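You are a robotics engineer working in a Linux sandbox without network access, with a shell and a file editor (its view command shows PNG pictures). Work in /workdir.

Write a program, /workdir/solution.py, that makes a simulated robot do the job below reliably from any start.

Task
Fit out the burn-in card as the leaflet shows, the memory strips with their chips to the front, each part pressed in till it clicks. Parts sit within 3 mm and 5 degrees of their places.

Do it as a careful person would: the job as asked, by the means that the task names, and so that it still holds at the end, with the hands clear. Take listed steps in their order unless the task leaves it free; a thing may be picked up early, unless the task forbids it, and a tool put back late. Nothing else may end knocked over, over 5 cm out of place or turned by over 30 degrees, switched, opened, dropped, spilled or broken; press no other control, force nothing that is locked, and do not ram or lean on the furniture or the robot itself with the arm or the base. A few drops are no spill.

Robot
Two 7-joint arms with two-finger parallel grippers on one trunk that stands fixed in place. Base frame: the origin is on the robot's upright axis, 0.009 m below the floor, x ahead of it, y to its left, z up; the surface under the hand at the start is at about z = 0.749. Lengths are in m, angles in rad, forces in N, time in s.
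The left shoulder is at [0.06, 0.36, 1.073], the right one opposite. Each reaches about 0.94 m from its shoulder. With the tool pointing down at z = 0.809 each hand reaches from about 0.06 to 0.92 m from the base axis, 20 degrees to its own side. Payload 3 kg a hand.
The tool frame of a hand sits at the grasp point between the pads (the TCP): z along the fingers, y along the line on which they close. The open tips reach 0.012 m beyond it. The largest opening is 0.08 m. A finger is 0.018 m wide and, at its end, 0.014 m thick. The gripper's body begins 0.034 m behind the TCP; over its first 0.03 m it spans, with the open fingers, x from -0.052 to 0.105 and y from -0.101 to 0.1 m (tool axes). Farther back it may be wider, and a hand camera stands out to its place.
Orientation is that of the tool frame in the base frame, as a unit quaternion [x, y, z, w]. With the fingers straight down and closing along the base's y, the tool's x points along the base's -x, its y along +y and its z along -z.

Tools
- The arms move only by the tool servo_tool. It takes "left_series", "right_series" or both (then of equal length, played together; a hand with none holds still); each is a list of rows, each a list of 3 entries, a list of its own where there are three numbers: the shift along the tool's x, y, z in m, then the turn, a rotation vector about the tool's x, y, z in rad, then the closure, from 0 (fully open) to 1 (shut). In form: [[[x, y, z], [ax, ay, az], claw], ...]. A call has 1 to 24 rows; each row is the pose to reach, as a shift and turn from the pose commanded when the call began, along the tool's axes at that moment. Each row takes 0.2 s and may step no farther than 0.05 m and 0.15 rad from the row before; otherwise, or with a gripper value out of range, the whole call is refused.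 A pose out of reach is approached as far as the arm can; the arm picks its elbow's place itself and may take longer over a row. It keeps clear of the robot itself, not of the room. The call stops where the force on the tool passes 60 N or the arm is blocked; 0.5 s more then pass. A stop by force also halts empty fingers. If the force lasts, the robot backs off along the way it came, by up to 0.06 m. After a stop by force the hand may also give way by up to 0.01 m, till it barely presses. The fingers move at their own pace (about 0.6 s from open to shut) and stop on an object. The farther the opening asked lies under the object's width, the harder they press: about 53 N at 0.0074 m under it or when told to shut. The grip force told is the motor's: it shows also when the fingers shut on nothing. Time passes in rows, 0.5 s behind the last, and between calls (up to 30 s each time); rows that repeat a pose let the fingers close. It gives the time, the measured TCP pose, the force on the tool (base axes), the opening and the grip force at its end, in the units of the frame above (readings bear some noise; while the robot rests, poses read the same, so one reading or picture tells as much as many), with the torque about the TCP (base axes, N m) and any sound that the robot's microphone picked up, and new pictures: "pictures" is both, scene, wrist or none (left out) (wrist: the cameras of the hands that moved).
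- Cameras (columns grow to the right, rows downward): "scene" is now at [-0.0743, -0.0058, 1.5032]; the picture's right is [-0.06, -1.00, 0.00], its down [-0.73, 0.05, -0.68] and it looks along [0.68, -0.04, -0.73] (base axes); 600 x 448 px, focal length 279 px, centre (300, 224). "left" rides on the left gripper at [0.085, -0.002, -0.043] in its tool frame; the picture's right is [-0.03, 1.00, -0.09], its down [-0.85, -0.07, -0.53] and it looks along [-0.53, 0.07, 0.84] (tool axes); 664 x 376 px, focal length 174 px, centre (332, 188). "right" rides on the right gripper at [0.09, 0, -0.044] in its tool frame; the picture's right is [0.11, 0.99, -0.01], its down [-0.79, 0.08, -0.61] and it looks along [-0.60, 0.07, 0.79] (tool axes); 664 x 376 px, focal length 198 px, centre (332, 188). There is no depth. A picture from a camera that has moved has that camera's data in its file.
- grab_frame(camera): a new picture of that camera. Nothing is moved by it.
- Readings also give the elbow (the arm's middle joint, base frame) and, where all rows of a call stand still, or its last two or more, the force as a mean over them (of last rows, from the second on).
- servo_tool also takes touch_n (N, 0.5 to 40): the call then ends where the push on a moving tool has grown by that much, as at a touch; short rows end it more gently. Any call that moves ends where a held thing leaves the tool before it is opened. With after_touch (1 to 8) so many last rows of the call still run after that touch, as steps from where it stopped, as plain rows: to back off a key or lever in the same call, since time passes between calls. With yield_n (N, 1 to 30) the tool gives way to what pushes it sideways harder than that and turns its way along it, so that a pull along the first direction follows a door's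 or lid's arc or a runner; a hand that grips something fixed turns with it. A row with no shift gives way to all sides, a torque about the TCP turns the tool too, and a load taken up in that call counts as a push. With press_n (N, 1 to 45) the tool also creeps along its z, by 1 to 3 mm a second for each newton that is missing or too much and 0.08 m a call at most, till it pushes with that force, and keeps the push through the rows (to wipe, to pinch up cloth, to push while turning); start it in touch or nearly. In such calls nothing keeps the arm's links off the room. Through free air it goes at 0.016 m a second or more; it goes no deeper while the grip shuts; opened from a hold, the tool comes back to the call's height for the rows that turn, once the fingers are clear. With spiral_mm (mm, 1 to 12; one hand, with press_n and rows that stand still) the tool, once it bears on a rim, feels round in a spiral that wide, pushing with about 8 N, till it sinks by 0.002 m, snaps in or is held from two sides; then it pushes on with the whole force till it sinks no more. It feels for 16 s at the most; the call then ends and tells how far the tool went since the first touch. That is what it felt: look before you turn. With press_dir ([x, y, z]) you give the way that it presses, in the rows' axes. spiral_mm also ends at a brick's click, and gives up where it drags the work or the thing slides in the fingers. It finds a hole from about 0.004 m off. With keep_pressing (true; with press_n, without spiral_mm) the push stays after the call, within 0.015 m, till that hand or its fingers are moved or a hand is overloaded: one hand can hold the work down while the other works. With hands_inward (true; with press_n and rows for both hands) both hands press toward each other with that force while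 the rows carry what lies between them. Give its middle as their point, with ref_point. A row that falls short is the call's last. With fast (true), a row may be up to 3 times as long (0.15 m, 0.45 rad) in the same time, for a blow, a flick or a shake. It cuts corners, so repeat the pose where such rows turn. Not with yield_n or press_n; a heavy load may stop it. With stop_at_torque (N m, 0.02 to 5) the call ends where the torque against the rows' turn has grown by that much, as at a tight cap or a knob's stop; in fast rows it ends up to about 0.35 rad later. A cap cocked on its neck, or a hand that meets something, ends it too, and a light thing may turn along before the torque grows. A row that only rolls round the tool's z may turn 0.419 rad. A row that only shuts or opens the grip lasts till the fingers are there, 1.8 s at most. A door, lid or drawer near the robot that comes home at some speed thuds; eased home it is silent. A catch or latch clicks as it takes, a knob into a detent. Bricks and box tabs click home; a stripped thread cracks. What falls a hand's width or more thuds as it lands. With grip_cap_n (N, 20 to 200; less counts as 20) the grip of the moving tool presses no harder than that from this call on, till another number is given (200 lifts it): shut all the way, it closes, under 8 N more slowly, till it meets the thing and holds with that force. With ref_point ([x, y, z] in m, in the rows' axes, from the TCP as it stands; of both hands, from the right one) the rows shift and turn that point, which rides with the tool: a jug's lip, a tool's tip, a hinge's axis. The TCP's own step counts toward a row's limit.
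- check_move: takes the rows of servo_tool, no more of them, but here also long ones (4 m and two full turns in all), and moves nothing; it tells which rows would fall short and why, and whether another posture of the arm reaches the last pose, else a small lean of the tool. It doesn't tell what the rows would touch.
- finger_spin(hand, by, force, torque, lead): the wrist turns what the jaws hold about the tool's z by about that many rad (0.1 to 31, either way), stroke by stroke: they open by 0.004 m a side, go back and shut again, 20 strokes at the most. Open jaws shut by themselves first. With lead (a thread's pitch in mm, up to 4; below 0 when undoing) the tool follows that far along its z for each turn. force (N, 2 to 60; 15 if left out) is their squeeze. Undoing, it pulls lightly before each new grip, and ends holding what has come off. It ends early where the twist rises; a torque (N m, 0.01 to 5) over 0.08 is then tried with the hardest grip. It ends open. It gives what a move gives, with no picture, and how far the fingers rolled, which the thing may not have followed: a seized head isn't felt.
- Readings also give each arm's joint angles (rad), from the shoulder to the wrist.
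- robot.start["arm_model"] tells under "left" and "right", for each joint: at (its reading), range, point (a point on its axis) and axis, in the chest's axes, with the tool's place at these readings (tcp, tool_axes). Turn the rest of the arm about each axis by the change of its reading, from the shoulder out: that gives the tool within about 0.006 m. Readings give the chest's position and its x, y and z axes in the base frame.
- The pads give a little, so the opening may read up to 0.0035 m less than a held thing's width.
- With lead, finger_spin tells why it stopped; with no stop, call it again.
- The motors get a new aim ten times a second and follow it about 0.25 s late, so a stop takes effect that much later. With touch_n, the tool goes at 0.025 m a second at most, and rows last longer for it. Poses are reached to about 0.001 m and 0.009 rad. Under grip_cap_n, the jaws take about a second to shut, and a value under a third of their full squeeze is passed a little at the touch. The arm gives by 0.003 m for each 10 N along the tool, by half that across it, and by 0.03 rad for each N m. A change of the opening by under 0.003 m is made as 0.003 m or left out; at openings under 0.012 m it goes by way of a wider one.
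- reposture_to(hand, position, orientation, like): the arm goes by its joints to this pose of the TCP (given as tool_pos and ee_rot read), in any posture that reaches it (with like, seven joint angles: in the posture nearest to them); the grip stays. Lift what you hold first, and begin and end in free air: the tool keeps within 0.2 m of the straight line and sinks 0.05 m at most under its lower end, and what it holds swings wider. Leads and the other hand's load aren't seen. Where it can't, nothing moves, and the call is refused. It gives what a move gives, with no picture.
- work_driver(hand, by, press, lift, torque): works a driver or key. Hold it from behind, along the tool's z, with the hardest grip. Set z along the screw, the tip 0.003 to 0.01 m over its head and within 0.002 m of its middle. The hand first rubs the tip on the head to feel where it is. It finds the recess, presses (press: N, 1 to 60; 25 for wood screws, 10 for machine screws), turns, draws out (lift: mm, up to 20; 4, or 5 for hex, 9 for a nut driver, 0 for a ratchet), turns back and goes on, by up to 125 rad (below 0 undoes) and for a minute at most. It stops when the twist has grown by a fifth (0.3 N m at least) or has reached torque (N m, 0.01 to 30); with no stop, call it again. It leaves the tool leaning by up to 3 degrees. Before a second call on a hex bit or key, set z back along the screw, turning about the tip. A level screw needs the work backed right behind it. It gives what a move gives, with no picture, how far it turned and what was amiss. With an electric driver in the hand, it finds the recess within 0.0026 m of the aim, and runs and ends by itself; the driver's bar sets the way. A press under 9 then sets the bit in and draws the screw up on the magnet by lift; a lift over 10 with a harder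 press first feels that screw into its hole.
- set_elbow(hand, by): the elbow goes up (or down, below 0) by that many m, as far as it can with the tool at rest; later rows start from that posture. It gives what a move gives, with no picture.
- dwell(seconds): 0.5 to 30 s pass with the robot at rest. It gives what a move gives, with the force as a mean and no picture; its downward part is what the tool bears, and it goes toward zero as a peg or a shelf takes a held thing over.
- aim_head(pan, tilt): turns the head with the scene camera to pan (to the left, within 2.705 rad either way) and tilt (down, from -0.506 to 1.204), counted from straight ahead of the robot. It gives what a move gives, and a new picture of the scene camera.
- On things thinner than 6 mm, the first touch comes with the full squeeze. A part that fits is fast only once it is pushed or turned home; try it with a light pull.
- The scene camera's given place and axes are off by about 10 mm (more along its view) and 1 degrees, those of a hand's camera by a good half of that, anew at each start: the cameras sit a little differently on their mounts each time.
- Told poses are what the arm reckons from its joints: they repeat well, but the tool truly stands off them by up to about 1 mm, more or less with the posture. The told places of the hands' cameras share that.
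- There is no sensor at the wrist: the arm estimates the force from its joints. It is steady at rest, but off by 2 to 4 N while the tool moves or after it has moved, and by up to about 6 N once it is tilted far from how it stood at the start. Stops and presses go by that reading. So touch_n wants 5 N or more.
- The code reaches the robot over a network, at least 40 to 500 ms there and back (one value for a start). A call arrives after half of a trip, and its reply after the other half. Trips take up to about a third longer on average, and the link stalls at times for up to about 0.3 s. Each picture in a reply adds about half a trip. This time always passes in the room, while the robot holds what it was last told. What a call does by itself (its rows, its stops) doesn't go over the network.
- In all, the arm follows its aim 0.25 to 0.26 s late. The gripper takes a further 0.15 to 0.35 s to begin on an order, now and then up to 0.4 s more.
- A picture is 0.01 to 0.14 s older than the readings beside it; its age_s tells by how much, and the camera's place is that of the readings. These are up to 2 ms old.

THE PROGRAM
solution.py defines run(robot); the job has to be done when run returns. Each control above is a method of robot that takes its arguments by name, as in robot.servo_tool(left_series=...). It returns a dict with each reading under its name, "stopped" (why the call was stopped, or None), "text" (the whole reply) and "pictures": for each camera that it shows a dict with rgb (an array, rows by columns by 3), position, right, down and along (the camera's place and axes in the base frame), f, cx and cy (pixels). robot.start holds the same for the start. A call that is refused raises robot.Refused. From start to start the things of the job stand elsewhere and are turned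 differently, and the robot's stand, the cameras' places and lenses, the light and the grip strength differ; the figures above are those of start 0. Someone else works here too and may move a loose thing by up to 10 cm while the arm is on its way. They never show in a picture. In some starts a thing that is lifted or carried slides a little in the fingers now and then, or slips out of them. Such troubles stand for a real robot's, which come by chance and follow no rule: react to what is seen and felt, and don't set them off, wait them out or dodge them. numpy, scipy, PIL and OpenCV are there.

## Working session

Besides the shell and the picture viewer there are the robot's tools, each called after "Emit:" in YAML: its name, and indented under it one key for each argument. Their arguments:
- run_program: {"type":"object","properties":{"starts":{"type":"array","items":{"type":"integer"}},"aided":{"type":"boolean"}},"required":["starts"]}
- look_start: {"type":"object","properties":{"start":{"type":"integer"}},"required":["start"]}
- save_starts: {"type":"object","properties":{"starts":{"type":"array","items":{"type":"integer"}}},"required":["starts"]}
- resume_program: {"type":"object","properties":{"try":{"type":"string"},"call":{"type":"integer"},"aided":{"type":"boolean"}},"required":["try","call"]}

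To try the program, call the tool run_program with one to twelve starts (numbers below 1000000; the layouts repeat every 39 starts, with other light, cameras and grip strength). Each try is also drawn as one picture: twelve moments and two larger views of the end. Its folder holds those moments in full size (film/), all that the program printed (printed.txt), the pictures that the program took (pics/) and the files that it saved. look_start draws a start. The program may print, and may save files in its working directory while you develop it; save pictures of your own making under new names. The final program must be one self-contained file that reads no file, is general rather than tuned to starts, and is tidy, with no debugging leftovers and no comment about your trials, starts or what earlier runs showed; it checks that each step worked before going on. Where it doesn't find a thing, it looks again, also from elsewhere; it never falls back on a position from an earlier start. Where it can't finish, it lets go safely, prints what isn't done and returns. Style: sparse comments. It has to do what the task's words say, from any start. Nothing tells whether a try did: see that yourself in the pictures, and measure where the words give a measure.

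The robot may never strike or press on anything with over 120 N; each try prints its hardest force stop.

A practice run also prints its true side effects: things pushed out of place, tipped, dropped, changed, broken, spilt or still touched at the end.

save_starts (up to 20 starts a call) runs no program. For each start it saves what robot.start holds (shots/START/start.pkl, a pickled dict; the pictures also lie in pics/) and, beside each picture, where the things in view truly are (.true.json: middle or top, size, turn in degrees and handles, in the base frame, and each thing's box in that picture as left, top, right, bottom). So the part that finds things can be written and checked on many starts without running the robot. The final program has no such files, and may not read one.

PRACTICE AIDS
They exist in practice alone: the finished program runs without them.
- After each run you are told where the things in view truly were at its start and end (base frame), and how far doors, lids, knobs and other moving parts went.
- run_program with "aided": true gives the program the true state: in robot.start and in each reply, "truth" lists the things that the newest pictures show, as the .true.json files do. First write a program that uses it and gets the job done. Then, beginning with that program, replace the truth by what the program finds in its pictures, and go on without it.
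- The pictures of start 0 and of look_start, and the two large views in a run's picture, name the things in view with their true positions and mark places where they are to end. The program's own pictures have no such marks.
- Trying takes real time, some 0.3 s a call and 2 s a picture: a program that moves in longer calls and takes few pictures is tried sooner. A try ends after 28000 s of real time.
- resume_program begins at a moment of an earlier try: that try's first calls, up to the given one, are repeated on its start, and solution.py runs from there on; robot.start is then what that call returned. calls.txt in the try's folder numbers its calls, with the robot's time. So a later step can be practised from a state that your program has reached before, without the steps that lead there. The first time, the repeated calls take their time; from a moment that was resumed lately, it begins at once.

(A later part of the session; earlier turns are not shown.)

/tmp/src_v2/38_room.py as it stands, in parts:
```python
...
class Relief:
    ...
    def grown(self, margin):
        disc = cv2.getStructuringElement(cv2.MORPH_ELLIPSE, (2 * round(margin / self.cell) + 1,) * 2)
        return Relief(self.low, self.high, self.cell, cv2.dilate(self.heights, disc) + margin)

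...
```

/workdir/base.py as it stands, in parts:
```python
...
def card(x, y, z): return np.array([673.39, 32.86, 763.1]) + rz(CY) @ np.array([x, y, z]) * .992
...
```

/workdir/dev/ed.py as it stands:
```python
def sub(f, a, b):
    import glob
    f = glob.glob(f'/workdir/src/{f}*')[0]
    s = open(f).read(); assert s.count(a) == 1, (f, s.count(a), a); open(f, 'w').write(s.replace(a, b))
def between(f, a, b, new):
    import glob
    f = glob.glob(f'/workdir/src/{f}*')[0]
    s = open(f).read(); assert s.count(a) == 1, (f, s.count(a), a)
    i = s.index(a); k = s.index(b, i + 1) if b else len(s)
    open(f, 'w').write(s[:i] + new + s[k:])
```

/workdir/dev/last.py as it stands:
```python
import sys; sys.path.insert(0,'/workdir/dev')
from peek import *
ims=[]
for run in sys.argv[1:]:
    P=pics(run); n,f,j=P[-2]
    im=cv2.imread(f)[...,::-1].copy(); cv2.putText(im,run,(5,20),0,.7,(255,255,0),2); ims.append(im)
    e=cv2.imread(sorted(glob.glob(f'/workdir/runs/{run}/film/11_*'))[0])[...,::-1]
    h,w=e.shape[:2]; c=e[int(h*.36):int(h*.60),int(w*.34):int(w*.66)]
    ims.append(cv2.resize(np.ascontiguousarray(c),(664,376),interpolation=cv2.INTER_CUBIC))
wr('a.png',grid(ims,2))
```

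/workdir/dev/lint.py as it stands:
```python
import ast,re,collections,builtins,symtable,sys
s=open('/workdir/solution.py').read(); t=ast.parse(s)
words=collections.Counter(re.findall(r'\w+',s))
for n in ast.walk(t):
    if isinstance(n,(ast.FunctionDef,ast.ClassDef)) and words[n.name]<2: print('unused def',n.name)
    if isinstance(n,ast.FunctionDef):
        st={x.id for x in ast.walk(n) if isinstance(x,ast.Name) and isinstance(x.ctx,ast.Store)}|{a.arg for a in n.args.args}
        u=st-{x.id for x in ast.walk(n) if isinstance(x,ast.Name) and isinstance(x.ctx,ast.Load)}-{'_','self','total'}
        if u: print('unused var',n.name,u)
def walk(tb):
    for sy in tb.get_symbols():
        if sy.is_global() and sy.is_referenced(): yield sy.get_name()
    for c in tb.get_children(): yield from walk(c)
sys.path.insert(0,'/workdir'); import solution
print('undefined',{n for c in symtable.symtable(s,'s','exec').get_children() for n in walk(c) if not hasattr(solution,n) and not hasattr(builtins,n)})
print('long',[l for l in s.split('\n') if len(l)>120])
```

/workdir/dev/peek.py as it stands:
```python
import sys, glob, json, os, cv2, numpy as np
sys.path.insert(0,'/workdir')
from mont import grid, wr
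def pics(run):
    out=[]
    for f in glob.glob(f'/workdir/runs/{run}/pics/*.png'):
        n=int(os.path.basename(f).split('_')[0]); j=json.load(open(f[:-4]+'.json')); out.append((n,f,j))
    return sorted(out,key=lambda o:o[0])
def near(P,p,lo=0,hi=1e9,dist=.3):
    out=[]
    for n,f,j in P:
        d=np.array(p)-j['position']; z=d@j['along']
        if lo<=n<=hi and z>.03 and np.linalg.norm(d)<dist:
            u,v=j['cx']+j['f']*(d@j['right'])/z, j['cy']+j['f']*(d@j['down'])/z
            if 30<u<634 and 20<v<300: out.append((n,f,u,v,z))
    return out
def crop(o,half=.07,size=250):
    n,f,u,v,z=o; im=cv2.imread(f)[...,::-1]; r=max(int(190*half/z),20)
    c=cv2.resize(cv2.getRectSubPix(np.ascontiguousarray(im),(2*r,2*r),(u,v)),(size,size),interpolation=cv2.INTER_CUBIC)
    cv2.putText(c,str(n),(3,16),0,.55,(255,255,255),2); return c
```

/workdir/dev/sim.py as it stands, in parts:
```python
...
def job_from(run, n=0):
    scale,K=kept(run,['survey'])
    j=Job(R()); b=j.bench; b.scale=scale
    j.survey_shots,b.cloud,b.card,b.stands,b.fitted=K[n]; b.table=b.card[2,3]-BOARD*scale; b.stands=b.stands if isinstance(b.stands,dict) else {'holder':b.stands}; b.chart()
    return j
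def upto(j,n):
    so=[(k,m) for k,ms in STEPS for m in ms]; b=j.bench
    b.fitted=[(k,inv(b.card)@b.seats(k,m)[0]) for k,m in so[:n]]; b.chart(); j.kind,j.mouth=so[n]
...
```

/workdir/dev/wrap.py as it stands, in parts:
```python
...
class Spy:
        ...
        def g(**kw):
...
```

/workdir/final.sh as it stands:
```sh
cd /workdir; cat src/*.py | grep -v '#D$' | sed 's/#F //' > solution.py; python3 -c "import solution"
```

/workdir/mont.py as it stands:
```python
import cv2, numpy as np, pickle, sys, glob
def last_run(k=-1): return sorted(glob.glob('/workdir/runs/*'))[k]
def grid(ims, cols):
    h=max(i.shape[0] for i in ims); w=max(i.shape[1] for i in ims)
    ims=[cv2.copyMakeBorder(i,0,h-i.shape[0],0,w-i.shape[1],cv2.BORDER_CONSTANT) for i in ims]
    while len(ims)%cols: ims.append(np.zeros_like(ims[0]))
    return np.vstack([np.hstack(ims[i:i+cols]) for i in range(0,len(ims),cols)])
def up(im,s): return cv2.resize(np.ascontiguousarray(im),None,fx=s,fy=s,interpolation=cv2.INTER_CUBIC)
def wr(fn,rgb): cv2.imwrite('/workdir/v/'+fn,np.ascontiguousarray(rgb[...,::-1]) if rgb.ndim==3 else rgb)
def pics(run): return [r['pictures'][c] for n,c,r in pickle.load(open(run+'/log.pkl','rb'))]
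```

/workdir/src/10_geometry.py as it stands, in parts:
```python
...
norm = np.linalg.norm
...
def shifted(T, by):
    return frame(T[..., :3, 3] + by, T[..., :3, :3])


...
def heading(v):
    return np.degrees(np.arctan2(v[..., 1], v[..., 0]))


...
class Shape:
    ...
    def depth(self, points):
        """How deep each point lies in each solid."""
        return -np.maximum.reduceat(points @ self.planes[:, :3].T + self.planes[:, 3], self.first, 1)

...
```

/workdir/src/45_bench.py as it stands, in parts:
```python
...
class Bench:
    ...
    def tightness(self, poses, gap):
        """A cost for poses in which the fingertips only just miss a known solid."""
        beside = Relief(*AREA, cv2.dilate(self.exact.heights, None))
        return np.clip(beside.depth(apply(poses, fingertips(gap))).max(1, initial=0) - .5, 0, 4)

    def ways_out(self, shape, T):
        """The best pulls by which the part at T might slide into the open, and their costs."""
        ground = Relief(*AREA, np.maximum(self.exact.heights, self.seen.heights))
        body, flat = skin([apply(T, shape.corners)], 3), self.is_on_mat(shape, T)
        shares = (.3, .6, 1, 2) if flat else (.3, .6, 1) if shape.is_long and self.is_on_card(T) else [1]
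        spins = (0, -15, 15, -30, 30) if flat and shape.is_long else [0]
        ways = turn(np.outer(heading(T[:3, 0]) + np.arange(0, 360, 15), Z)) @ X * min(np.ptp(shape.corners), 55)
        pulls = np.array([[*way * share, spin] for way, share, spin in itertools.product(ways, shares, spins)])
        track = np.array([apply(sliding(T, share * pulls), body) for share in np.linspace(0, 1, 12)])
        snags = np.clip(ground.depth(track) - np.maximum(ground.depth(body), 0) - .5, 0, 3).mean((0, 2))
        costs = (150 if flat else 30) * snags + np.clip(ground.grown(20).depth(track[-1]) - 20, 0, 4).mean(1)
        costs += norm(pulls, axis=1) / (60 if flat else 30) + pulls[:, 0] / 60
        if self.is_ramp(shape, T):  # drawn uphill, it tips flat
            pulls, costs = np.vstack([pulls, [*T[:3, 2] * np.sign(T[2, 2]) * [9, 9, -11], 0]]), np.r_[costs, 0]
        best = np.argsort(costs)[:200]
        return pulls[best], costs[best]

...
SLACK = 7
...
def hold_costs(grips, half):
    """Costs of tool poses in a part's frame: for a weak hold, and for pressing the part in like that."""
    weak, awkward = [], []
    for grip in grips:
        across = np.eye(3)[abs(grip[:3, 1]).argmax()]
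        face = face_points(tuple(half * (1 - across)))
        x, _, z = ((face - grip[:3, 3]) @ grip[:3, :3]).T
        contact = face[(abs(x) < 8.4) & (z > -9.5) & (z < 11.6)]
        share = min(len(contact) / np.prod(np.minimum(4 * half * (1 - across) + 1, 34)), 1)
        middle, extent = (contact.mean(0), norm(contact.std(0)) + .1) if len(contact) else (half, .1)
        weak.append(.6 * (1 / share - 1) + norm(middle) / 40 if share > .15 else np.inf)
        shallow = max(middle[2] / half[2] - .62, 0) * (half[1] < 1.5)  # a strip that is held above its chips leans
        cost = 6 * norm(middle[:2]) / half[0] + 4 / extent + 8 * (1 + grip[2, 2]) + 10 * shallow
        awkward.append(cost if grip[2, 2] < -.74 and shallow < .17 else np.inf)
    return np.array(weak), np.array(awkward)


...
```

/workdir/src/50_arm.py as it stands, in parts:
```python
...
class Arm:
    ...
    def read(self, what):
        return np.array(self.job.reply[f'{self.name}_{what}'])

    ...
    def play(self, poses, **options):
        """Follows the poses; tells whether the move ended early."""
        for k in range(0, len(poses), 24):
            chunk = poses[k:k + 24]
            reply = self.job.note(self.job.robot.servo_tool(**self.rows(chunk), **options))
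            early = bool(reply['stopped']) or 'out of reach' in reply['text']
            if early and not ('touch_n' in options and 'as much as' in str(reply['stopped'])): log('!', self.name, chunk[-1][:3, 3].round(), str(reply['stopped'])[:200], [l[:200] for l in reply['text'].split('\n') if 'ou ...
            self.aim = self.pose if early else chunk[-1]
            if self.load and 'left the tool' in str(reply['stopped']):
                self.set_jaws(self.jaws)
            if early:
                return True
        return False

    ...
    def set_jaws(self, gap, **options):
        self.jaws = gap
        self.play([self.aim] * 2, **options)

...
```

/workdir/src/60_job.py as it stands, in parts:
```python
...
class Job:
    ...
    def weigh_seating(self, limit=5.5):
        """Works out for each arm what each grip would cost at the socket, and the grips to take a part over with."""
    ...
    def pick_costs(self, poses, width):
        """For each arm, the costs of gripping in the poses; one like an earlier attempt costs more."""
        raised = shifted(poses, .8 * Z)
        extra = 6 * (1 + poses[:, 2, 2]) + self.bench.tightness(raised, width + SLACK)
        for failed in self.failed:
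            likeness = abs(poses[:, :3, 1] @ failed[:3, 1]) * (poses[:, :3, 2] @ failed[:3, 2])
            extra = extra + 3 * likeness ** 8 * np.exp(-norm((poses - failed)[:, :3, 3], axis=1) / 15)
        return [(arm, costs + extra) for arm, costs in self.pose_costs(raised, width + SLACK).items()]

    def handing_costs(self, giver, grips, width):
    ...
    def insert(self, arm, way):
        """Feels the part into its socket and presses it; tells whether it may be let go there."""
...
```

```bash
cd /workdir && cat > /tmp/lean3.py <<'E'
import glob,re,sys
for f in sorted(glob.glob('runs/0[2-5]*/log.txt')):
    L=open(f).read().split('\n'); kind=None; h=[]
    for i,l in enumerate(L):
        m=re.match(r'(\w+) \(.*\) t',l)
        if m: kind=m[1]; h=[]
        t=re.search(r'tilt (\d+)/(\d+)',l)
        if l.startswith('  pick'): p=l[7:12]+re.sub(r' off.*','',l[l.index(' w '):])+' '+(t[0] if t else '')
        if l.startswith('  offer ') and kind=='link' and f>'runs/024':
            print(f.split('/')[1],p,'|',l[l.index('['):l.index(']')+6], f'err {int(t[2])-int(t[1])}' if t else '')
E
python3 /tmp/lean3.py | cut -c1-150; cat dev/sim.py | head -40; grep -n "def best_fit" -A12 src/40_parts.py
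```

```text
024_start12 left  w 29 tilt 20 grip [0. -9.4 -3.42] tilt 90/90 | [-0.8 0.4 -0.2 0.8 -2.1 -0.1] 0.71 err -2
024_start12 right w 29 tilt 10 grip [0. 9.85 -1.74] tilt 90/90 | [0.1 -0.6 -0.2 0.9 2.9 -0.] 0.86 err 3
024_start13 right w 29 tilt 0 grip [0. 8. -8.] tilt 90/90 | [1.1 -1.1 0. -0.5 4.9 1.] 0.77 err 5
024_start13 left  w 29 tilt 0 grip [0. 8. -10.] tilt 90/90 | [1.8 -0.7 0.5 0.2 -1. 0.] 0.87 err 1
024_start14 right w 29 tilt 0 grip [0. 8. -8.] tilt 90/90 | [0.8 -0.6 1.2 -0.6 5.8 -0.1] 0.86 err 4
024_start14 right w 29 tilt 0 grip [0. 14.5 -0.] tilt 90/90 | [1.8 0.7 0.8 0.5 -0.9 0.4] 0.85 err 1
024_start9 right w 29 tilt 18 grip [0. -13.59 -6.46] tilt 82/83 | [-1.5 0.5 -0.5 1. -8.7 -1.3] 0.7  err -4
024_start9 left  w 29 tilt 10 grip [0. -9.61 -8.46] tilt 90/90 | [1. -0.1 0.5 0.4 -5.2 -0.1] 0.7  err -5
029_start15 right w 29 tilt 0 grip [0. 10. -8.] tilt 90/90 | [-2.5 1. 0.4 0.1 -0.2 1.6] 0.75 err 0
029_start15 left  w 29 tilt 20 grip [0. -10.94 -6.66] tilt 90/90 | [0.8 -1. -0.5 2. 9.5 2.1] 0.77 err 7
029_start16 right w 28 tilt 20 grip [0. 10.52 -3.83] tilt 90/90 | [-1.9 -0. -0.7 1.4 -0.3 1.1] 0.69 err 0
029_start16 right w 28 tilt 10 grip [0. 9.61 -8.46] tilt 90/90 | [-2.1 0.9 -0.5 0. -0.3 -0.9] 0.6  err -1
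029_start17 right w 28 tilt 10 grip [0. 9.15 -5.68] tilt 90/90 | [-1.2 0.4 0. -0.1 -0.1 -0.7] 0.78 err -1
029_start17 right w 28 tilt 10 grip [0. 9.85 -1.74] tilt 90/90 | [-1.3 0.6 -0.1 -0.1 -0.1 -0.6] 0.74 err -1
029_start19 left  w 27 tilt 0 grip [0. -8. -10.] tilt 90/90 | [1.8 0.1 1.2 -0.2 0. 0.7] 0.88 err 0
029_start19 left  w 27 tilt 10 grip [0. 9.61 -8.46] tilt 90/90 | [-1.5 -0.6 0.1 0.4 -0.2 1.9] 0.83 err 0
030_start18 left  w 28 tilt 10 grip [0. 9.15 -5.68] tilt 90/90 | [2.4 1.9 -1.6 0.6 -0.3 1.8] 0.63 err -1
030_start18 right w 28 tilt 10 grip [0. 11.58 -8.11] tilt 90/90 | [-1. 0.8 -1.7 -0.9 -0.2 -0.7] 0.82 err 0
030_start40 right w 29 tilt 20 grip [0. 9.4 -3.42] tilt 90/90 | [-1.1 -0.1 -0.2 0.7 -0.1 -0.9] 0.82 err 0
030_start40 right w 29 tilt 10 grip [0. 9.85 -1.74] tilt 90/90 | [-0.5 -1. -0.2 1.6 -0.7 0.4] 0.82 err -1
030_start44 left  w 29 tilt 10 grip [0. 9.15 -5.68] tilt 90/90 | [-0.2 -0.5 0.5 -0.5 -0.1 0.4] 0.76 err 0
030_start44 left  w 29 tilt 0 grip [0. 11.2 -8.] tilt 90/90 | [-0.9 -0.4 -0.8 0.3 -0.2 0.5] 0.85 err 0
030_start44 right w 29 tilt 10 grip [0. 8.11 -11.58] tilt 90/90 | [0.6 0.2 0.4 0.4 -0. -0.1] 0.85 err 0
030_start49 left  w 29 tilt 18 grip [0. 12.61 -2.22] tilt 90/89 | [-0.4 0.1 0.2 0.6 0.1 -0.4] 0.55 err 0
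030_start49 left  w 29 tilt 10 grip [0. 9.85 -1.74] tilt 90/90 | [-1.1 0.1 -0.7 -0.1 -0.1 0.] 0.58 err 0
031_start39 right w 29 tilt 10 grip [0. 9.15 -5.68] tilt 90/90 | [-1. 0.3 -1. -0.2 0.1 -0.2] 0.83 err 0
031_start39 left  w 29 tilt 0 grip [0. -8. -10.] tilt 90/90 | [0.7 0.4 0.7 0.3 0. -0.4] 0.86 err 0
031_start51 left  w 29 tilt 20 grip [0. -9.4 -3.42] tilt 90/90 | [0.9 2.7 -0.9 0.1 -0.2 0.4] 0.53 err 0
031_start51 right w 29 tilt 10 grip [0. -9.85 -1.74] tilt 90/90 | [-1.1 0.6 -0.6 1.8 -0.5 -0.2] 0.72 err -1
031_start51 left  w 29 tilt 10 grip [0. -9.61 -8.46] tilt 90/90 | [-1.8 -0.2 -1.6 0. -0.3 0.4] 0.6  err 0
031_start52 right w 29 tilt 10 grip [0. 8.11 -11.58] tilt 90/90 | [0.5 -0.2 0.4 0.2 -0.1 0.] 0.88 err 0
031_start52 left  w 29 tilt 0 grip [0. -8. -10.] tilt 90/90 | [0.8 -0.4 0.5 0. -0. 0.7] 0.86 err 0
031_start53 left  w 29 tilt 10 grip [0. 12.8 -6.32] tilt 90/90 | [1.3 0. -0.6 0.2 0.3 1.8] 0.74 err 0
031_start53 left  w 9 tilt 10 grip [-18.71 0. -3.3] tilt 90/90 | [0.1 -0.4 -0.2 0.2 -0.3 -0.3] 0.65 err 0
031_start53 right w 29 tilt 0 grip [0. -8. -8.] tilt 90/90 | [0.2 -1.4 -0.4 -0.1 0. 0.2] 0.83 err 0
034_start20 right w 28 tilt 6 grip [0. 7.9 5.64]   | [1.2 0.8 0.1 1.9 -0.4 0.5] 0.64 
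034_start20 left  w 28 tilt 0 grip [0. 8. -10.]   | [-2.1 -0.1 0.1 0.6 -0.2 -0.1] 0.92 
034_start21 right w 28 tilt 20 grip [0. 13.26 3.69]   | [0.8 0.7 -1.2 -0.3 11.5 0.6] 0.69 
034_start21 left  w 28 tilt 0 grip [0. 8. -10.]   | [-0.3 -0.1 -0.7 0.3 -1. -0.8] 0.86 
034_start22 left  w 28 tilt 0 grip [0. 8. -8.]   | [-1.5 -1.4 -0.7 -0.9 0.1 -0.3] 0.7  
034_start22 right w 28 tilt 10 grip [0. -14.28 2.52]   | [-1.5 -1.3 0.2 0.8 -0.2 -0.] 0.63 
034_start23 right w 28 tilt 10 grip [0. -9.15 -5.68]   | [-2.2 0.3 0.2 1. -0. -0.7] 0.9  
034_start23 right w 28 tilt 10 grip [0. -9.61 -8.46]   | [-0.7 0.4 -0.3 -0.7 0. -0.2] 0.87 
035_start24 right w 29 tilt 10 grip [0. -14.28 2.52]   | [2.3 -0. -1.2 0. 0.1 -0.2] 0.71 
035_start24 left  w 29 tilt 10 grip [0. 9.61 -8.46]   | [0.1 0. 0.1 0.8 -0.3 0.1] 0.89 
035_start25 right w 28 tilt 10 grip [0. -8.11 -11.58]   | [0.9 0.3 0.8 0.2 -0.1 0.2] 0.86 
035_start25 left  w 28 tilt 0 grip [0. 8. -10.]   | [0.8 -0. -0.6 -0.2 -0.1 0.1] 0.84 
035_start26 left  w 28 tilt 10 grip [0. -9.15 -5.68]   | [-0.4 -0.7 1. -0.3 0. -0.3] 0.73 
035_start26 left  w 28 tilt 10 grip [0. 8.11 -11.58]   | [0.5 -0.4 1.9 -0.6 -0. 0.7] 0.77 
035_start27 right w 27 tilt 0 grip [0. -8. -10.]   | [-1.1 -0.3 1.3 0.1 0.1 -0.8] 0.68 
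035_start27 left  w 27 tilt 0 grip [0. 8. -10.]   | [-0.5 -0.1 -1.7 0.3 -0.3 -0.6] 0.59 
037_start56 right w 28 tilt 10 grip [0. 9.15 -5.68]   | [-0.6 0.7 -0.1 -0. -0.2 -0.9] 0.8  
037_start56 right w 28 tilt 0 grip [0. 8. -10.]   | [-0.6 0.9 0. 0.1 -0.2 0.6] 0.73 
037_start63 right w 29 tilt 10 grip [0. -12.8 -6.32]   | [-1.9 0.8 -0.8 0.4 -0.5 0.4] 0.79 
037_start63 left  w 29 tilt 10 grip [0. 9.61 -8.46]   | [-0.1 0.1 -0.8 0.5 -0. -0.6] 0.71 
043_start30 right w 27 tilt 10 grip [0. 14.28 -2.52] tilt 94/90 | [2.2 0.4 -0.4 0.2 -0.6 0.4] 0.76 err -3
043_start30 right w 27 tilt 10 grip [0. 9.29 -11.79] tilt 90/90 | [-0.8 0.6 -0.6 0.5 -0.4 -0.5] 0.85 err -1
043_start50 left  w 29 tilt 10 grip [0. -9.15 -5.68] tilt 90/90 | [-0.9 0.6 -0.8 -1.1 -0. -0.2] 0.78 err 0
043_start50 right w 29 tilt 18 grip [0. -10.52 -3.83] tilt 126/128 | [-1.5 0.9 0.1 0.2 0. 0.] 0.75 err 1
043_start53 right w 29 tilt 0 grip [0. -8. -8.] tilt 90/90 | [-0.1 -0.7 -0.3 -0.3 0. 0.5] 0.8  err 0
043_start53 right w 29 tilt 10 grip [0. 11.58 -8.11] tilt 90/90 | [0.2 -0.2 -1.3 -0.3 -0.1 -0.1] 0.72 err 0
043_start69 right w 27 tilt 20 grip [0. 10.77 0.34] tilt 90/90 | [-1.4 1. 0.2 0.1 -0.2 0.6] 0.67 err 0
043_start69 right w 27 tilt 10 grip [0. 14.28 -2.52] tilt 94/90 | [0.2 0.8 0.3 0.5 -0. 0.] 0.63 err -3
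from lib import *
import lib
lib.log=log=lambda *a: print(*a)
lib.keep=lambda *a: None
lib.off=lambda *a: ''
class R:
    start={f'{n}_{k}':v for n in('left','right') for k,v in dict(tool_pos=[.4,0,1.],ee_rot=[0,1,0,0],opening=.08).items()}
def job_from(run, n=0):
    scale,K=kept(run,['survey'])
    j=Job(R()); b=j.bench; b.scale=scale
    j.survey_shots,b.cloud,b.card,b.stands,b.fitted=K[n]; b.table=b.card[2,3]-BOARD*scale; b.stands=b.stands if isinstance(b.stands,dict) else {'holder':b.stands}; b.chart()
    return j
def upto(j,n):
    so=[(k,m) for k,ms in STEPS for m in ms]; b=j.bench
    b.fitted=[(k,inv(b.card)@b.seats(k,m)[0]) for k,m in so[:n]]; b.chart(); j.kind,j.mouth=so[n]
def job_at(run, line):
    from stray2 import unpack
    r=glob.glob(f'/workdir/runs/{run}')[0]
    scale,K=pickle.load(open(r+'/kept.pkl','rb'))
    files = sorted((f for f in glob.glob(r + '/pics/*.png') if not os.path.basename(f).startswith('000_')), key=lambda f: int(os.path.basename(f).split('_')[0]))
    un=lambda shots: unpack([dict(e,file=files[e['n']]) for e in shots])
    K=[k for k in K if k[3]<line]
    j=Job(R()); b=j.bench; b.scale=scale
    sv=[k for k in K if k[0]=='survey'][-1]
    b.cloud,b.card,b.stands,b.fitted=sv[2]; b.table=b.card[2,3]-BOARD*scale
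    tr=[k for k in K if k[0]=='track']
    L=open(r+'/log.txt').read().split('\n')[:line]
    upto(j,sum(l.startswith('  fitted') for l in L))
    lk=[k for k in K if k[0]=='look'][-1]; S=un(lk[1]); b.see(S); j.kind=lk[2][0]
    T,share=locate(S,j.shape,lk[2][1],b.table,Shape(b.known(),spacing=4))
    return j,S,T
def replay(run, line):
    from stray2 import unpack
    r=glob.glob(f'/workdir/runs/{run}')[0]
    scale,K=pickle.load(open(r+'/kept.pkl','rb'))
    files = sorted((f for f in glob.glob(r + '/pics/*.png') if not os.path.basename(f).startswith('000_')), key=lambda f: int(os.path.basename(f).split('_')[0]))
    un=lambda shots: unpack([dict(e,file=files[e['n']]) for e in shots])
    K=[k for k in K if k[3]<line]
    j=Job(R()); b=j.bench; b.scale=scale
    sv=[k for k in K if k[0]=='survey'][-1]
151:def best_fit(shots, evidence, poses, spread, axes=np.eye(3)):
152-    """Fits the poses to the edges, then shakes the best one out of any false hold."""
153-    fits = [fit_edges(shots, evidence.shape, T, spread, axes) for T in poses]
154-    ratings = evidence.rate(np.array([T for T, _ in fits]), .7)
155-    best = fits[np.argmax(ratings / (abs(ratings).max() + 1) + [share for _, share in fits])]
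156-    for shake in np.random.default_rng(0).normal(0, .6, (10, 6)) * np.minimum(spread, 3) @ np.kron(np.eye(2), axes).T:
157-        if .3 < best[1] < .72:
158-            fit = fit_edges(shots, evidence.shape, nudged(best[0], shake), spread, axes)
159-            best = max(best, fit, key=lambda each: each[1])
160-    return best
161-
162-
163-def resting_poses(shape, place, faces, offsets, pitch):
```

```bash
cd /workdir && cp -r src /tmp/src_v3 && cd dev && python3 - <<'E'
from ed import *
sub('50', """                self.set_jaws(self.jaws)
""", """                self.play([self.aim] * 12)
""")
sub('45', """        shallow = max(middle[2] / half[2] - .62, 0) * (half[1] < 1.5)  # a strip that is held above its chips leans
        cost = 6 * norm(middle[:2]) / half[0] + 4 / extent + 8 * (1 + grip[2, 2]) + 10 * shallow
""", """        cost, shallow = 6 * norm(middle[:2]) / half[0] + 4 / extent + 8 * (1 + grip[2, 2]), 0
        if half[1] < 1.5:  # a strip leans if it is held above its chips, or with the pads' middle on their top edge
            shallow = max(middle[2] / half[2] - .62, 0)
            cost += 10 * shallow + max(1 - abs(grip[2, 3] - 8.5 * abs(grip[2, 0]) - .71 * half[2]) / 2, 0)
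""")
sub('60', """        extra = 6 * (1 + poses[:, 2, 2]) + self.bench.tightness(raised, width + SLACK)
        for failed in self.failed:
            likeness = abs(poses[:, :3, 1] @ failed[:3, 1]) * (poses[:, :3, 2] @ failed[:3, 2])
            extra = extra + 3 * likeness ** 8 * np.exp(-norm((poses - failed)[:, :3, 3], axis=1) / 15)
""", """        for failed in self.failed:
            likeness = abs(poses[:, :3, 1] @ failed[:3, 1]) * (poses[:, :3, 2] @ failed[:3, 2])
            repeats = repeats + likeness ** 8 * np.exp(-norm((poses - failed)[:, :3, 3], axis=1) / 15)
        extra = 6 * (1 + poses[:, 2, 2]) + self.bench.tightness(raised, width + SLACK) + repeats * (1.5 + 2 * repeats)
""")
sub('60', """        raised = shifted(poses, .8 * Z)
""", """        raised, repeats = shifted(poses, .8 * Z), 0
""")
sub('45', """        costs += norm(pulls, axis=1) / (60 if flat else 30) + pulls[:, 0] / 60
""", """        costs += norm(pulls, axis=1) / (60 if flat else 30) + pulls[:, 0] / 60
        costs += flat * sum((ground.grown(margin).depth(track[-1]) > 3).any(1) for margin in (1.5, 3, 6))
""")
E
grep -n "def grown" -A8 ../src/10_geometry.py; head -12 lib.py; cd .. && bash build.sh && cd dev && cat > /tmp/g.py <<'E'
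import sys; sys.path.insert(0,'/workdir/dev')
from sim import *
for run in ['043_start30','043_start50','043_start53','043_start69','044_start42','035_start25']:
    j=job_from('/workdir/runs/'+run)
    for n in (0,2):
        upto(j,n); j.weigh_seating()
        print(run,n,round(j.bench.scale,2),[[(round(float(c),1),g[[0,2],3].round(1).tolist(),round(float(np.degrees(np.arccos(-g[2,2]*.99999))))) for c,w,g in t[:8:2]] for t in j.takers.values()])
E
python3 /tmp/g.py; time python3 corr.py strip
```

```text
import sys, glob, pickle, time, os
os.environ['OMP_NUM_THREADS'] = os.environ['OPENBLAS_NUM_THREADS'] = '1'
sys.path.insert(0, '/workdir')
from mont import grid, up, wr
for _f in sorted(glob.glob('/workdir/src/*.py')): exec(compile(open(_f).read(), _f, 'exec'))
np.set_printoptions(suppress=True, precision=2, linewidth=200)
def load(run):
    if isinstance(run, int): run = [r for r in sorted(glob.glob(f'/workdir/runs/*_start{run}')) if os.path.exists(r + '/data.pkl')][-1]
    d = pickle.load(open(run + '/data.pkl', 'rb'))
    files = sorted((f for f in glob.glob(run + '/pics/*.png') if not os.path.basename(f).startswith('000_')), key=lambda f: int(os.path.basename(f).split('_')[0]))
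    cams = {k: Camera() for k in ('left', 'right')}
    for k in cams: cams[k].error = d['err'][k]
043_start30 0 0.94 [[(0.7, [0.0, 8.0], 0), (1.1, [0.0, 12.8], 0), (1.1, [0.0, 13.7], 0), (1.2, [1.4, 7.9], 10)], [(1.0, [-1.4, 7.9], 10), (1.2, [-1.7, 9.8], 10), (1.4, [-2.4, 13.5], 10), (1.4, [0.0, 5.5], 0)]]
043_start30 2 0.94 [[(0.9, [0.0, 8.0], 0), (1.2, [0.0, 12.8], 0), (1.3, [0.0, 13.7], 0), (1.4, [0.0, 5.5], 0)], [(0.7, [0.0, 8.0], 0), (1.0, [0.0, 12.8], 0), (1.1, [0.0, 13.7], 0), (1.2, [0.0, 14.5], 0)]]
043_start50 0 1.0 [[], [(0.9, [-1.4, 7.9], 10), (1.1, [-1.0, 5.4], 10), (1.4, [-2.5, 14.3], 10), (1.4, [0.0, 12.8], 0)]]
043_start50 2 1.0 [[(1.1, [1.4, 7.9], 10), (1.2, [0.0, 8.0], 0), (1.5, [0.0, 12.8], 0), (1.5, [2.5, 14.3], 10)], [(0.7, [0.0, 8.0], 0), (1.0, [0.0, 12.8], 0), (1.0, [-1.4, 7.9], 10), (1.1, [0.0, 13.7], 0)]]
043_start53 0 1.0 [[(4.6, [7.2, 12.6], 30), (4.9, [8.0, 13.9], 30), (5.2, [16.7, 8.9], 30), (5.2, [18.2, 11.5], 30)], [(0.8, [0.0, 8.0], 0), (1.0, [-1.7, 9.8], 10), (1.1, [0.0, 5.5], 0), (1.1, [-1.0, 5.4], 10)]]
043_start53 2 1.0 [[(1.7, [3.4, 9.4], 20), (1.8, [3.8, 10.5], 20), (1.9, [1.7, 9.8], 10), (2.2, [1.0, 5.4], 10)], [(0.7, [0.0, 8.0], 0), (1.0, [0.0, 12.8], 0), (1.0, [1.7, 9.8], 10), (1.0, [0.0, 13.7], 0)]]
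043_start69 0 0.93 [[(0.8, [0.0, 8.0], 0), (1.1, [0.0, 12.8], 0), (1.2, [0.0, 5.5], 0), (1.3, [1.4, 7.9], 10)], [(1.0, [-1.4, 7.9], 10), (1.3, [-1.7, 9.8], 10), (1.4, [0.0, 13.7], 0), (1.4, [0.0, 5.5], 0)]]
043_start69 2 0.93 [[(1.1, [0.0, 8.0], 0), (1.3, [0.0, 12.8], 0), (1.4, [0.0, 13.7], 0), (1.5, [-2.4, 13.5], 10)], [(0.8, [0.0, 8.0], 0), (1.2, [0.0, 13.7], 0), (1.3, [0.0, 5.5], 0), (1.3, [-1.4, 7.9], 10)]]
044_start42 0 0.94 [[(0.7, [0.0, 8.0], 0), (1.0, [0.0, 5.5], 0), (1.1, [1.4, 7.9], 10), (1.2, [0.0, 14.5], 0)], [(0.7, [0.0, 8.0], 0), (1.1, [0.0, 12.8], 0), (1.1, [-1.4, 7.9], 10), (1.2, [0.0, 14.5], 0)]]
044_start42 2 0.94 [[(0.8, [0.0, 8.0], 0), (1.1, [0.0, 12.8], 0), (1.2, [-1.7, 9.8], 10), (1.3, [0.0, 14.5], 0)], [(0.8, [0.0, 8.0], 0), (1.2, [0.0, 12.8], 0), (1.3, [0.0, 13.7], 0), (1.3, [0.0, 14.5], 0)]]
035_start25 0 0.98 [[(0.7, [0.0, 8.0], 0), (1.0, [-1.4, 7.9], 10), (1.0, [0.0, 5.5], 0), (1.0, [1.7, 9.8], 10)], [(2.0, [-3.4, 9.4], 20), (2.1, [-3.8, 10.5], 20), (2.4, [-5.6, 9.7], 30), (2.5, [-1.4, 7.9], 10)]]
035_start25 2 0.98 [[(0.7, [0.0, 8.0], 0), (1.0, [0.0, 12.8], 0), (1.1, [0.0, 13.7], 0), (1.1, [1.4, 7.9], 10)], [(1.0, [-1.4, 7.9], 10), (1.0, [-1.7, 9.8], 10), (1.2, [-1.0, 5.4], 10), (1.3, [0.0, 5.5], 0)]]
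043_start30 strip [[2.0, 115.0], (24, [13, 109, 0, 15]), (21, [-10, 13, 0, 0]), 'grip 8'] 3
043_start50 strip [[32.0, 126.0], (37, [-30, 106, 0, -15]), 'grip 17'] 2
043_start53 strip [[36.0, 143.0], (37, [2, -16, 0, 15]), (36, [-6, 15, 0, 0]), (37, [2, 16, 0, 0]), (39, [-2, -16, 0, 0]), (38, [-6, -15, 0, 0]), (38, [-16, -2, 0, 15]), 'STUCK'] 3
043_start69 strip [[-82.0, 124.0], (21, [-16, 29, 0, 30]), 'grip 8'] 2
044_start42 strip [[-73.0, 112.0], (21, [-31, 106, 0, 30]), 'grip 8'] 2
044_start44 strip [[-66.0, 110.0], 'grip 22'] 4
044_start59 strip [[-99.0, 168.0], (35, [-7, -15, 0, 15]), (36, [-7, -15, 0, 0]), (37, [-7, -15, 0, 0]), (39, [14, 9, 0, 0]), (41, [-7, -15, 0, -15]), (41, [6, -16, 0, 0]), 'STUCK'] 2
044_start66 strip [[-40.0, 123.0], 'NONE'] 2
046_start32 strip [[-28.0, 116.0], (35, [-1, 16, 0, 15]), (29, [-10, 31, 0, 30]), (25, [-1, 110, 0, -15]), 'grip 14'] 2
037_start56 strip [[-99.0, 157.0], (22, [-48, 27, 0, 30]), 'grip 7'] 2
037_start63 strip [[33.0, 105.0], (37, [-2, -16, 0, 0]), (38, [2, 16, 0, 0]), (41, [-2, -16, 0, 0]), (45, [-2, -16, 0, 0]), (47, [2, 16, 0, 0]), (46, [-2, 16, 0, 0]), 'STUCK'] 3
035_start25 strip [[-96.0, 158.0], (27, [-50, 23, 0, 30]), 'grip 10'] 2
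035_start26 strip [[-27.0, 130.0], 'grip 13'] 0
real	1m14.760s
user	2m5.585s
sys	0m5.273s
```

```bash
cd /workdir/dev && sed -i "s#glob.glob('/workdir/src/\*.py')#glob.glob(os.environ.get('SRC', '/workdir/src') + '/*.py')#" lib.py && SRC=/tmp/src_v3 python3 corr.py strip; python3 - <<'E'
from sim import *
for run in ['043_start53','044_start59','044_start66','037_start63','043_start50','046_start32']:
    j=job_from('/workdir/runs/'+run); print(run,j.bench.card[:3,3].round(),round(heading(j.bench.card[:3,0])))
E
grep -n "def grown" -A8 ../src/*.py | cut -d- -f3-
```

```text
043_start30 strip [[2.0, 115.0], (22, [13, 109, 0, 15]), (19, [-10, 13, 0, 0]), 'grip 8'] 3
043_start50 strip [[32.0, 126.0], (35, [-30, 106, 0, -15]), 'grip 17'] 3
043_start53 strip [[36.0, 143.0], (35, [2, -16, 0, 15]), (35, [-6, 15, 0, 0]), (35, [2, 16, 0, 0]), (37, [-2, -16, 0, 0]), (36, [-6, -15, 0, 0]), (36, [-16, -2, 0, 15]), 'STUCK'] 3
043_start69 strip [[-82.0, 124.0], (19, [-16, 29, 0, 30]), 'grip 8'] 2
044_start42 strip [[-73.0, 112.0], (19, [-31, 106, 0, 30]), 'grip 8'] 2
044_start44 strip [[-66.0, 110.0], 'grip 22'] 4
044_start59 strip [[-99.0, 168.0], (32, [-21, -25, 0, -30]), 'grip 14'] 1
044_start66 strip [[-40.0, 123.0], 'NONE'] 2
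046_start32 strip [[-28.0, 116.0], (33, [-1, 16, 0, 15]), (27, [-10, 31, 0, 30]), (23, [-1, 110, 0, -15]), 'grip 14'] 2
037_start56 strip [[-99.0, 157.0], (21, [-48, 27, 0, 30]), 'grip 7'] 2
037_start63 strip [[33.0, 105.0], (34, [-2, -16, 0, 0]), (35, [2, 16, 0, 0]), (37, [-2, -16, 0, 0]), (40, [2, 16, 0, 0]), (42, [-2, -16, 0, 0]), (43, [-2, -16, 0, 0]), 'STUCK'] 3
035_start25 strip [[-96.0, 158.0], (26, [-50, 23, 0, 30]), 'grip 10'] 2
035_start26 strip [[-27.0, 130.0], 'grip 13'] 0
043_start53 [701.  71. 746.] -93
044_start59 [697. -40. 757.] -83
044_start66 [712.  15. 751.] -99
037_start63 [680.  -7. 752.] -101
043_start50 [708.  16. 763.] -77
046_start32 [729.  51. 753.] -82
../src/38_room.py:74:    def grown(self, margin):
        disc = cv2.getStructuringElement(cv2.MORPH_ELLIPSE, (2 * round(margin / self.cell) + 1,) * 2)
        return Relief(self.low, self.high, self.cell, cv2.dilate(self.heights, disc) + margin)

    def depth(self, points):
        return self.heights[self.cells(points)] - points[..., 2]
```

```bash
cd /workdir/dev && python3 - <<'E'
from ed import *
sub('45', """(ground.grown(margin).depth(track[-1]) > 3).any(1) for margin in (1.5, 3, 6))""", """(ground.grown(margin).depth(track[-1]) > margin + 3).any(1) for margin in (1.5, 4.5))""")
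E
python3 corr.py strip; cd .. && bash final.sh && python3 dev/lint.py; wc solution.py; cp -r src /tmp/src_v4
```

```text
043_start30 strip [[2.0, 115.0], (22, [13, 109, 0, 15]), (19, [-10, 13, 0, 0]), 'grip 8'] 3
043_start50 strip [[32.0, 126.0], (35, [-30, 106, 0, -15]), 'grip 17'] 3
043_start53 strip [[36.0, 143.0], (35, [2, -16, 0, 15]), (34, [-6, 15, 0, 0]), (35, [2, 16, 0, 0]), (37, [-2, -16, 0, 0]), (36, [-6, -15, 0, 0]), (36, [16, -2, 0, 15]), 'STUCK'] 3
043_start69 strip [[-82.0, 124.0], (19, [-16, 29, 0, 30]), 'grip 8'] 2
044_start42 strip [[-73.0, 112.0], (19, [-31, 106, 0, 30]), 'grip 8'] 2
044_start44 strip [[-66.0, 110.0], 'grip 22'] 4
044_start59 strip [[-99.0, 168.0], (33, [-7, -15, 0, 15]), (34, [-7, -15, 0, 0]), (35, [-7, -15, 0, 0]), (37, [7, 15, 0, 0]), (39, [9, -14, 0, -15]), (37, [-9, 14, 0, -30]), 'STUCK'] 2
044_start66 strip [[-40.0, 123.0], 'NONE'] 2
046_start32 strip [[-28.0, 116.0], (33, [-1, 16, 0, 15]), (27, [-7, 110, 0, 15]), (20, [-16, 53, 0, 0]), 'grip 12'] 2
037_start56 strip [[-99.0, 157.0], (21, [-48, 27, 0, 30]), 'grip 7'] 2
037_start63 strip [[33.0, 105.0], (36, [-2, -16, 0, 0]), (37, [2, 16, 0, 0]), (40, [-2, -16, 0, 0]), (44, [-2, -16, 0, 0]), (46, [2, 16, 0, 0]), (45, [-2, 16, 0, 0]), 'STUCK'] 4
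035_start25 strip [[-96.0, 158.0], (26, [-50, 23, 0, 30]), 'grip 10'] 2
035_start26 strip [[-27.0, 130.0], 'grip 13'] 0
undefined set()
long []
  2269  14882 119176 solution.py
```

Emit:
run_program:
  starts: [200,201,202,203]

```text
start 200: the program ran to its end; ended at 2241 s after 1277 calls; force stops 0; side effects: none; picture: runs/062_start200/film.png
truly, at the start (base frame, m): memory strip middle [0.686, 0.318, 0.768], turned 177.0 degrees; memory strip middle [0.684, 0.294, 0.768], turned 177.0 degrees; memory strip middle [0.683, 0.27, 0.768], turned 177.0 degrees; memory strip middle [0.682, 0.247, 0.768], turned 177.0 degrees; flash carrier middle [0.706, -0.233, 0.757], turned 52.0 degrees; flash carrier middle [0.839, 0.015, 0.757], turned -135.0 degrees; heat sink middle [0.793, -0.068, 0.757], turned -132.0 degrees; orange relay middle [0.782, -0.199, 0.754], turned 66.0 degrees; blade fuse middle [0.648, -0.226, 0.749], turned -115.0 degrees; blade fuse middle [0.687, -0.308, 0.749], turned -143.0 degrees; bias link middle [0.644, -0.08, 0.757], turned -16.0 degrees; bias link middle [0.589, -0.207, 0.751], turned -17.0 degrees; scorched contact block middle [0.584, -0.287, 0.76], turned -99.0 degrees; spare part pad middle [0.584, -0.287, 0.749], turned -99.0 degrees; socket thumb nut middle [0.644, -0.419, 0.805], turned -154.0 degrees; plug holder middle [0.652, -0.133, 0.754], turned -100.0 degrees
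truly, at the end (base frame, m): memory strip middle [0.762, 0.078, 0.777], turned -98.0 degrees; memory strip middle [0.689, 0.088, 0.777], turned -98.0 degrees; memory strip middle [0.714, 0.085, 0.778], turned -98.0 degrees; memory strip middle [0.738, 0.081, 0.777], turned -98.0 degrees; flash carrier middle [0.651, 0.147, 0.773], turned 82.0 degrees; flash carrier middle [0.644, 0.099, 0.773], turned 82.0 degrees; heat sink middle [0.638, 0.05, 0.773], turned -98.0 degrees; orange relay middle [0.739, -0.023, 0.776], turned 82.0 degrees; blade fuse middle [0.675, -0.014, 0.771], turned 82.0 degrees; blade fuse middle [0.702, -0.018, 0.771], turned 82.0 degrees; bias link middle [0.646, -0.004, 0.774], turned 82.0 degrees; bias link middle [0.618, 0.0, 0.774], turned 82.0 degrees; socket thumb nut middle [0.58, -0.45, 0.805], turned -154.0 degrees; pressure plate middle [0.612, -0.435, 0.794], turned -154.0 degrees; guide frame middle [0.612, -0.435, 0.781], turned -154.0 degrees; socket board middle [0.612, -0.435, 0.775], turned -154.0 degrees
Setback with the strip: its holder came along with it.
Setback with the flash: it has to be laid in the open first.
Setback with the sink: it slipped out of the fingers.
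All parts have clicked in.

start 201: the program ran to its end; ended at 1802 s after 992 calls; force stops 0; side effects: none; picture: runs/062_start201/film.png
truly, at the start (base frame, m): memory strip middle [0.719, 0.22, 0.761], turned -158.0 degrees; memory strip middle [0.728, 0.198, 0.761], turned -158.0 degrees; memory strip middle [0.737, 0.177, 0.761], turned -158.0 degrees; memory strip middle [0.745, 0.155, 0.761], turned -158.0 degrees; flash carrier middle [0.863, -0.011, 0.751], turned -128.0 degrees; flash carrier middle [0.815, -0.305, 0.751], turned 8.0 degrees; heat sink middle [0.708, -0.3, 0.751], turned -3.0 degrees; orange relay middle [0.53, -0.14, 0.748], turned 37.0 degrees; blade fuse middle [0.87, -0.092, 0.742], turned 180.0 degrees; blade fuse middle [0.841, -0.164, 0.748], turned 142.0 degrees; bias link middle [0.76, -0.307, 0.745], turned -13.0 degrees; bias link middle [0.546, -0.071, 0.745], turned 107.0 degrees; cube sensor middle [0.679, 0.282, 0.757], turned -62.0 degrees; memory strip holder middle [0.733, 0.186, 0.748], turned -68.0 degrees; round sensor middle [0.655, 0.326, 0.761], turned -62.0 degrees; clamp thumb nut middle [0.729, 0.306, 0.755], turned -62.0 degrees
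truly, at the end (base frame, m): memory strip middle [0.775, 0.02, 0.771], turned -84.0 degrees; memory strip middle [0.751, 0.018, 0.771], turned -84.0 degrees; memory strip middle [0.726, 0.015, 0.773], turned -84.0 degrees; memory strip middle [0.702, 0.013, 0.771], turned -85.0 degrees; flash carrier middle [0.651, 0.061, 0.767], turned 96.0 degrees; flash carrier middle [0.656, 0.012, 0.767], turned 95.0 degrees; heat sink middle [0.661, -0.037, 0.767], turned -84.0 degrees; orange relay middle [0.776, -0.083, 0.77], turned 96.0 degrees; blade fuse middle [0.713, -0.09, 0.765], turned 96.0 degrees; blade fuse middle [0.739, -0.087, 0.765], turned 95.0 degrees; bias link middle [0.655, -0.09, 0.768], turned 95.0 degrees; bias link middle [0.682, -0.087, 0.767], turned 95.0 degrees; fixture plate middle [0.607, 0.521, 0.797], turned -105.0 degrees; socket thumb nut middle [0.686, -0.503, 0.803], turned -31.0 degrees; pressure plate middle [0.718, -0.522, 0.791], turned -31.0 degrees; guide frame middle [0.718, -0.522, 0.777], turned -31.0 degrees
Setback with the fuse: it has to be laid in the open first.
Setback with the fuse: it has to be laid in the open first.
Setback with the flash: it has to be laid in the open first.
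All parts have clicked in.

start 202: the program ran to its end; ended at 1566 s after 927 calls; force stops 0; side effects: none; picture: runs/062_start202/film.png
truly, at the start (base frame, m): memory strip middle [0.675, 0.274, 0.756], turned -25.0 degrees; memory strip middle [0.665, 0.254, 0.756], turned -25.0 degrees; memory strip middle [0.656, 0.233, 0.756], turned -25.0 degrees; memory strip middle [0.646, 0.212, 0.756], turned -25.0 degrees; flash carrier middle [0.59, -0.186, 0.746], turned -144.0 degrees; flash carrier middle [0.543, -0.034, 0.746], turned -57.0 degrees; heat sink middle [0.845, -0.02, 0.746], turned -6.0 degrees; orange relay middle [0.816, -0.259, 0.743], turned -38.0 degrees; blade fuse middle [0.854, 0.155, 0.737], turned -82.0 degrees; blade fuse middle [0.493, -0.139, 0.737], turned 59.0 degrees; bias link middle [0.808, -0.083, 0.74], turned 88.0 degrees; bias link middle [0.658, -0.237, 0.74], turned 177.0 degrees; scorched contact block middle [0.573, -0.306, 0.75], turned -64.0 degrees; spare part pad middle [0.573, -0.306, 0.739]; socket thumb nut middle [0.697, -0.399, 0.798], turned -141.0 degrees; plug holder middle [0.695, -0.142, 0.743], turned -108.0 degrees
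truly, at the end (base frame, m): memory strip middle [0.709, 0.069, 0.765], turned -100.0 degrees; memory strip middle [0.732, 0.064, 0.765], turned -100.0 degrees; memory strip middle [0.756, 0.06, 0.765], turned -100.0 degrees; memory strip middle [0.779, 0.056, 0.765], turned -100.0 degrees; flash carrier middle [0.675, 0.127, 0.761], turned 80.0 degrees; flash carrier middle [0.666, 0.08, 0.761], turned -100.0 degrees; heat sink middle [0.658, 0.034, 0.761], turned 79.0 degrees; orange relay middle [0.752, -0.041, 0.764], turned 79.0 degrees; blade fuse middle [0.692, -0.029, 0.759], turned 80.0 degrees; blade fuse middle [0.717, -0.034, 0.759], turned 80.0 degrees; bias link middle [0.638, -0.014, 0.762], turned -100.0 degrees; bias link middle [0.664, -0.018, 0.762], turned 80.0 degrees; socket thumb nut middle [0.638, -0.447, 0.798], turned -141.0 degrees; pressure plate middle [0.667, -0.423, 0.786], turned -141.0 degrees; guide frame middle [0.667, -0.423, 0.772], turned -141.0 degrees; socket thumb nut middle [0.697, -0.399, 0.798], turned -141.0 degrees
Setback with the relay: it has to be laid in the open first.
All parts have clicked in.

start 203: the program ran to its end; ended at 1678 s after 989 calls; force stops 0; side effects: none; picture: runs/062_start203/film.png
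truly, at the start (base frame, m): memory strip middle [0.709, 0.254, 0.76], turned -171.0 degrees; memory strip middle [0.713, 0.231, 0.76], turned -171.0 degrees; memory strip middle [0.717, 0.207, 0.76], turned -171.0 degrees; memory strip middle [0.721, 0.184, 0.76], turned -171.0 degrees; flash carrier middle [0.42, 0.057, 0.75], turned 51.0 degrees; flash carrier middle [0.763, -0.217, 0.75], turned 18.0 degrees; heat sink middle [0.451, -0.158, 0.75], turned 168.0 degrees; orange relay middle [0.491, -0.114, 0.747], turned 116.0 degrees; blade fuse middle [0.494, -0.018, 0.741], turned 178.0 degrees; blade fuse middle [0.668, -0.273, 0.741], turned 63.0 degrees; bias link middle [0.773, -0.046, 0.744], turned -160.0 degrees; bias link middle [0.753, -0.292, 0.744], turned 119.0 degrees; plug holder middle [0.628, -0.175, 0.747], turned -98.0 degrees; scorched contact block middle [0.551, -0.33, 0.753], turned -98.0 degrees; spare part pad middle [0.551, -0.33, 0.742], turned -98.0 degrees; socket thumb nut middle [0.54, -0.429, 0.805], turned -84.0 degrees
truly, at the end (base frame, m): memory strip middle [0.635, 0.044, 0.77], turned -104.0 degrees; memory strip middle [0.659, 0.038, 0.77], turned -104.0 degrees; memory strip middle [0.683, 0.033, 0.77], turned -104.0 degrees; memory strip middle [0.707, 0.027, 0.77], turned -104.0 degrees; flash carrier middle [0.592, 0.059, 0.765], turned 76.0 degrees; flash carrier middle [0.604, 0.107, 0.765], turned 76.0 degrees; heat sink middle [0.58, 0.011, 0.765], turned 76.0 degrees; orange relay middle [0.673, -0.071, 0.769], turned 77.0 degrees; blade fuse middle [0.611, -0.056, 0.764], turned 77.0 degrees; blade fuse middle [0.637, -0.062, 0.764], turned 77.0 degrees; bias link middle [0.583, -0.043, 0.766], turned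 76.0 degrees; bias link middle [0.556, -0.036, 0.767], turned 76.0 degrees; socket thumb nut middle [0.549, -0.508, 0.805], turned -84.0 degrees; socket thumb nut middle [0.54, -0.429, 0.805], turned -84.0 degrees; pressure plate middle [0.544, -0.468, 0.792], turned -84.0 degrees; guide frame middle [0.544, -0.468, 0.777], turned -84.0 degrees
Setback with the link: it has to be laid in the open first.
All parts have clicked in.
```

```bash
cd /workdir && python3 dev/last.py 062_start200 062_start201 062_start202 062_start203; cat > /tmp/hi.py <<'E'
import glob,re,sys,numpy as np
for f in sorted(glob.glob('runs/0[2-5]*/log.txt')):
    if f<'runs/023': continue
    L=open(f).read().split('\n'); kind=None; h=[]; out={}
    for i,l in enumerate(L):
        m=re.match(r'(\w+) \(.*\) t',l)
        if m: kind=m[1]; n=0
        if l.startswith('   push'): n+=1
        if l.startswith('  pressed'): hh=l.split('[')[1].split()[2]
        m=re.search(r'  fitted off \[(.*?)\]',l)
        if m: out.setdefault(kind,[]).append((float(m[1].split()[2]),n,hh))
    for k,v in out.items():
        if np.ptp([a[0] for a in v])>1.2: print(f.split('/')[1],k,v)
E
python3 /tmp/hi.py
```

```text
023_start6 link [(-1.1, 1, '0.1'), (0.6, 1, '0.1')]
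023_start9 strip [(0.5, 3, '0.8'), (-0.0, 4, '0.5'), (-0.6, 4, '-0.5'), (-0.9, 4, '1.3')]
024_start9 strip [(-0.7, 3, '-0.'), (-0.7, 3, '0.4'), (-0.7, 4, '-0.3'), (0.8, 3, '1.4')]
024_start9 link [(-2.6, 3, '-1.2'), (-1.3, 1, '-1.3')]
025_start15 strip [(0.0, 1, '0.'), (-0.1, 1, '0.1'), (-0.1, 2, '0.3'), (1.3, 2, '2.2')]
027_start16 strip [(0.5, 0, '0.4'), (-0.8, 0, '-0.1'), (0.3, 0, '0.1'), (0.2, 0, '0.3')]
028_start55 strip [(0.4, 0, '1.4'), (1.3, 0, '1.5'), (-0.0, 0, '1.4'), (0.1, 2, '0.3')]
030_start40 link [(1.6, 0, '4.7'), (-0.5, 0, '0.4')]
030_start44 flash [(-1.2, 5, '-0.7'), (0.3, 4, '1.9')]
031_start51 strip [(0.4, 3, '0.'), (0.5, 3, '0.6'), (1.7, 3, '3.1'), (0.8, 5, '1.2')]
032_start94 strip [(1.2, 2, '2.4'), (0.9, 0, '2.2'), (-0.5, 1, '0.2')]
044_start66 strip [(2.5, 7, '1.1'), (2.3, 4, '0.7'), (1.5, 11, '4.5'), (0.6, 5, '-0.9')]
```

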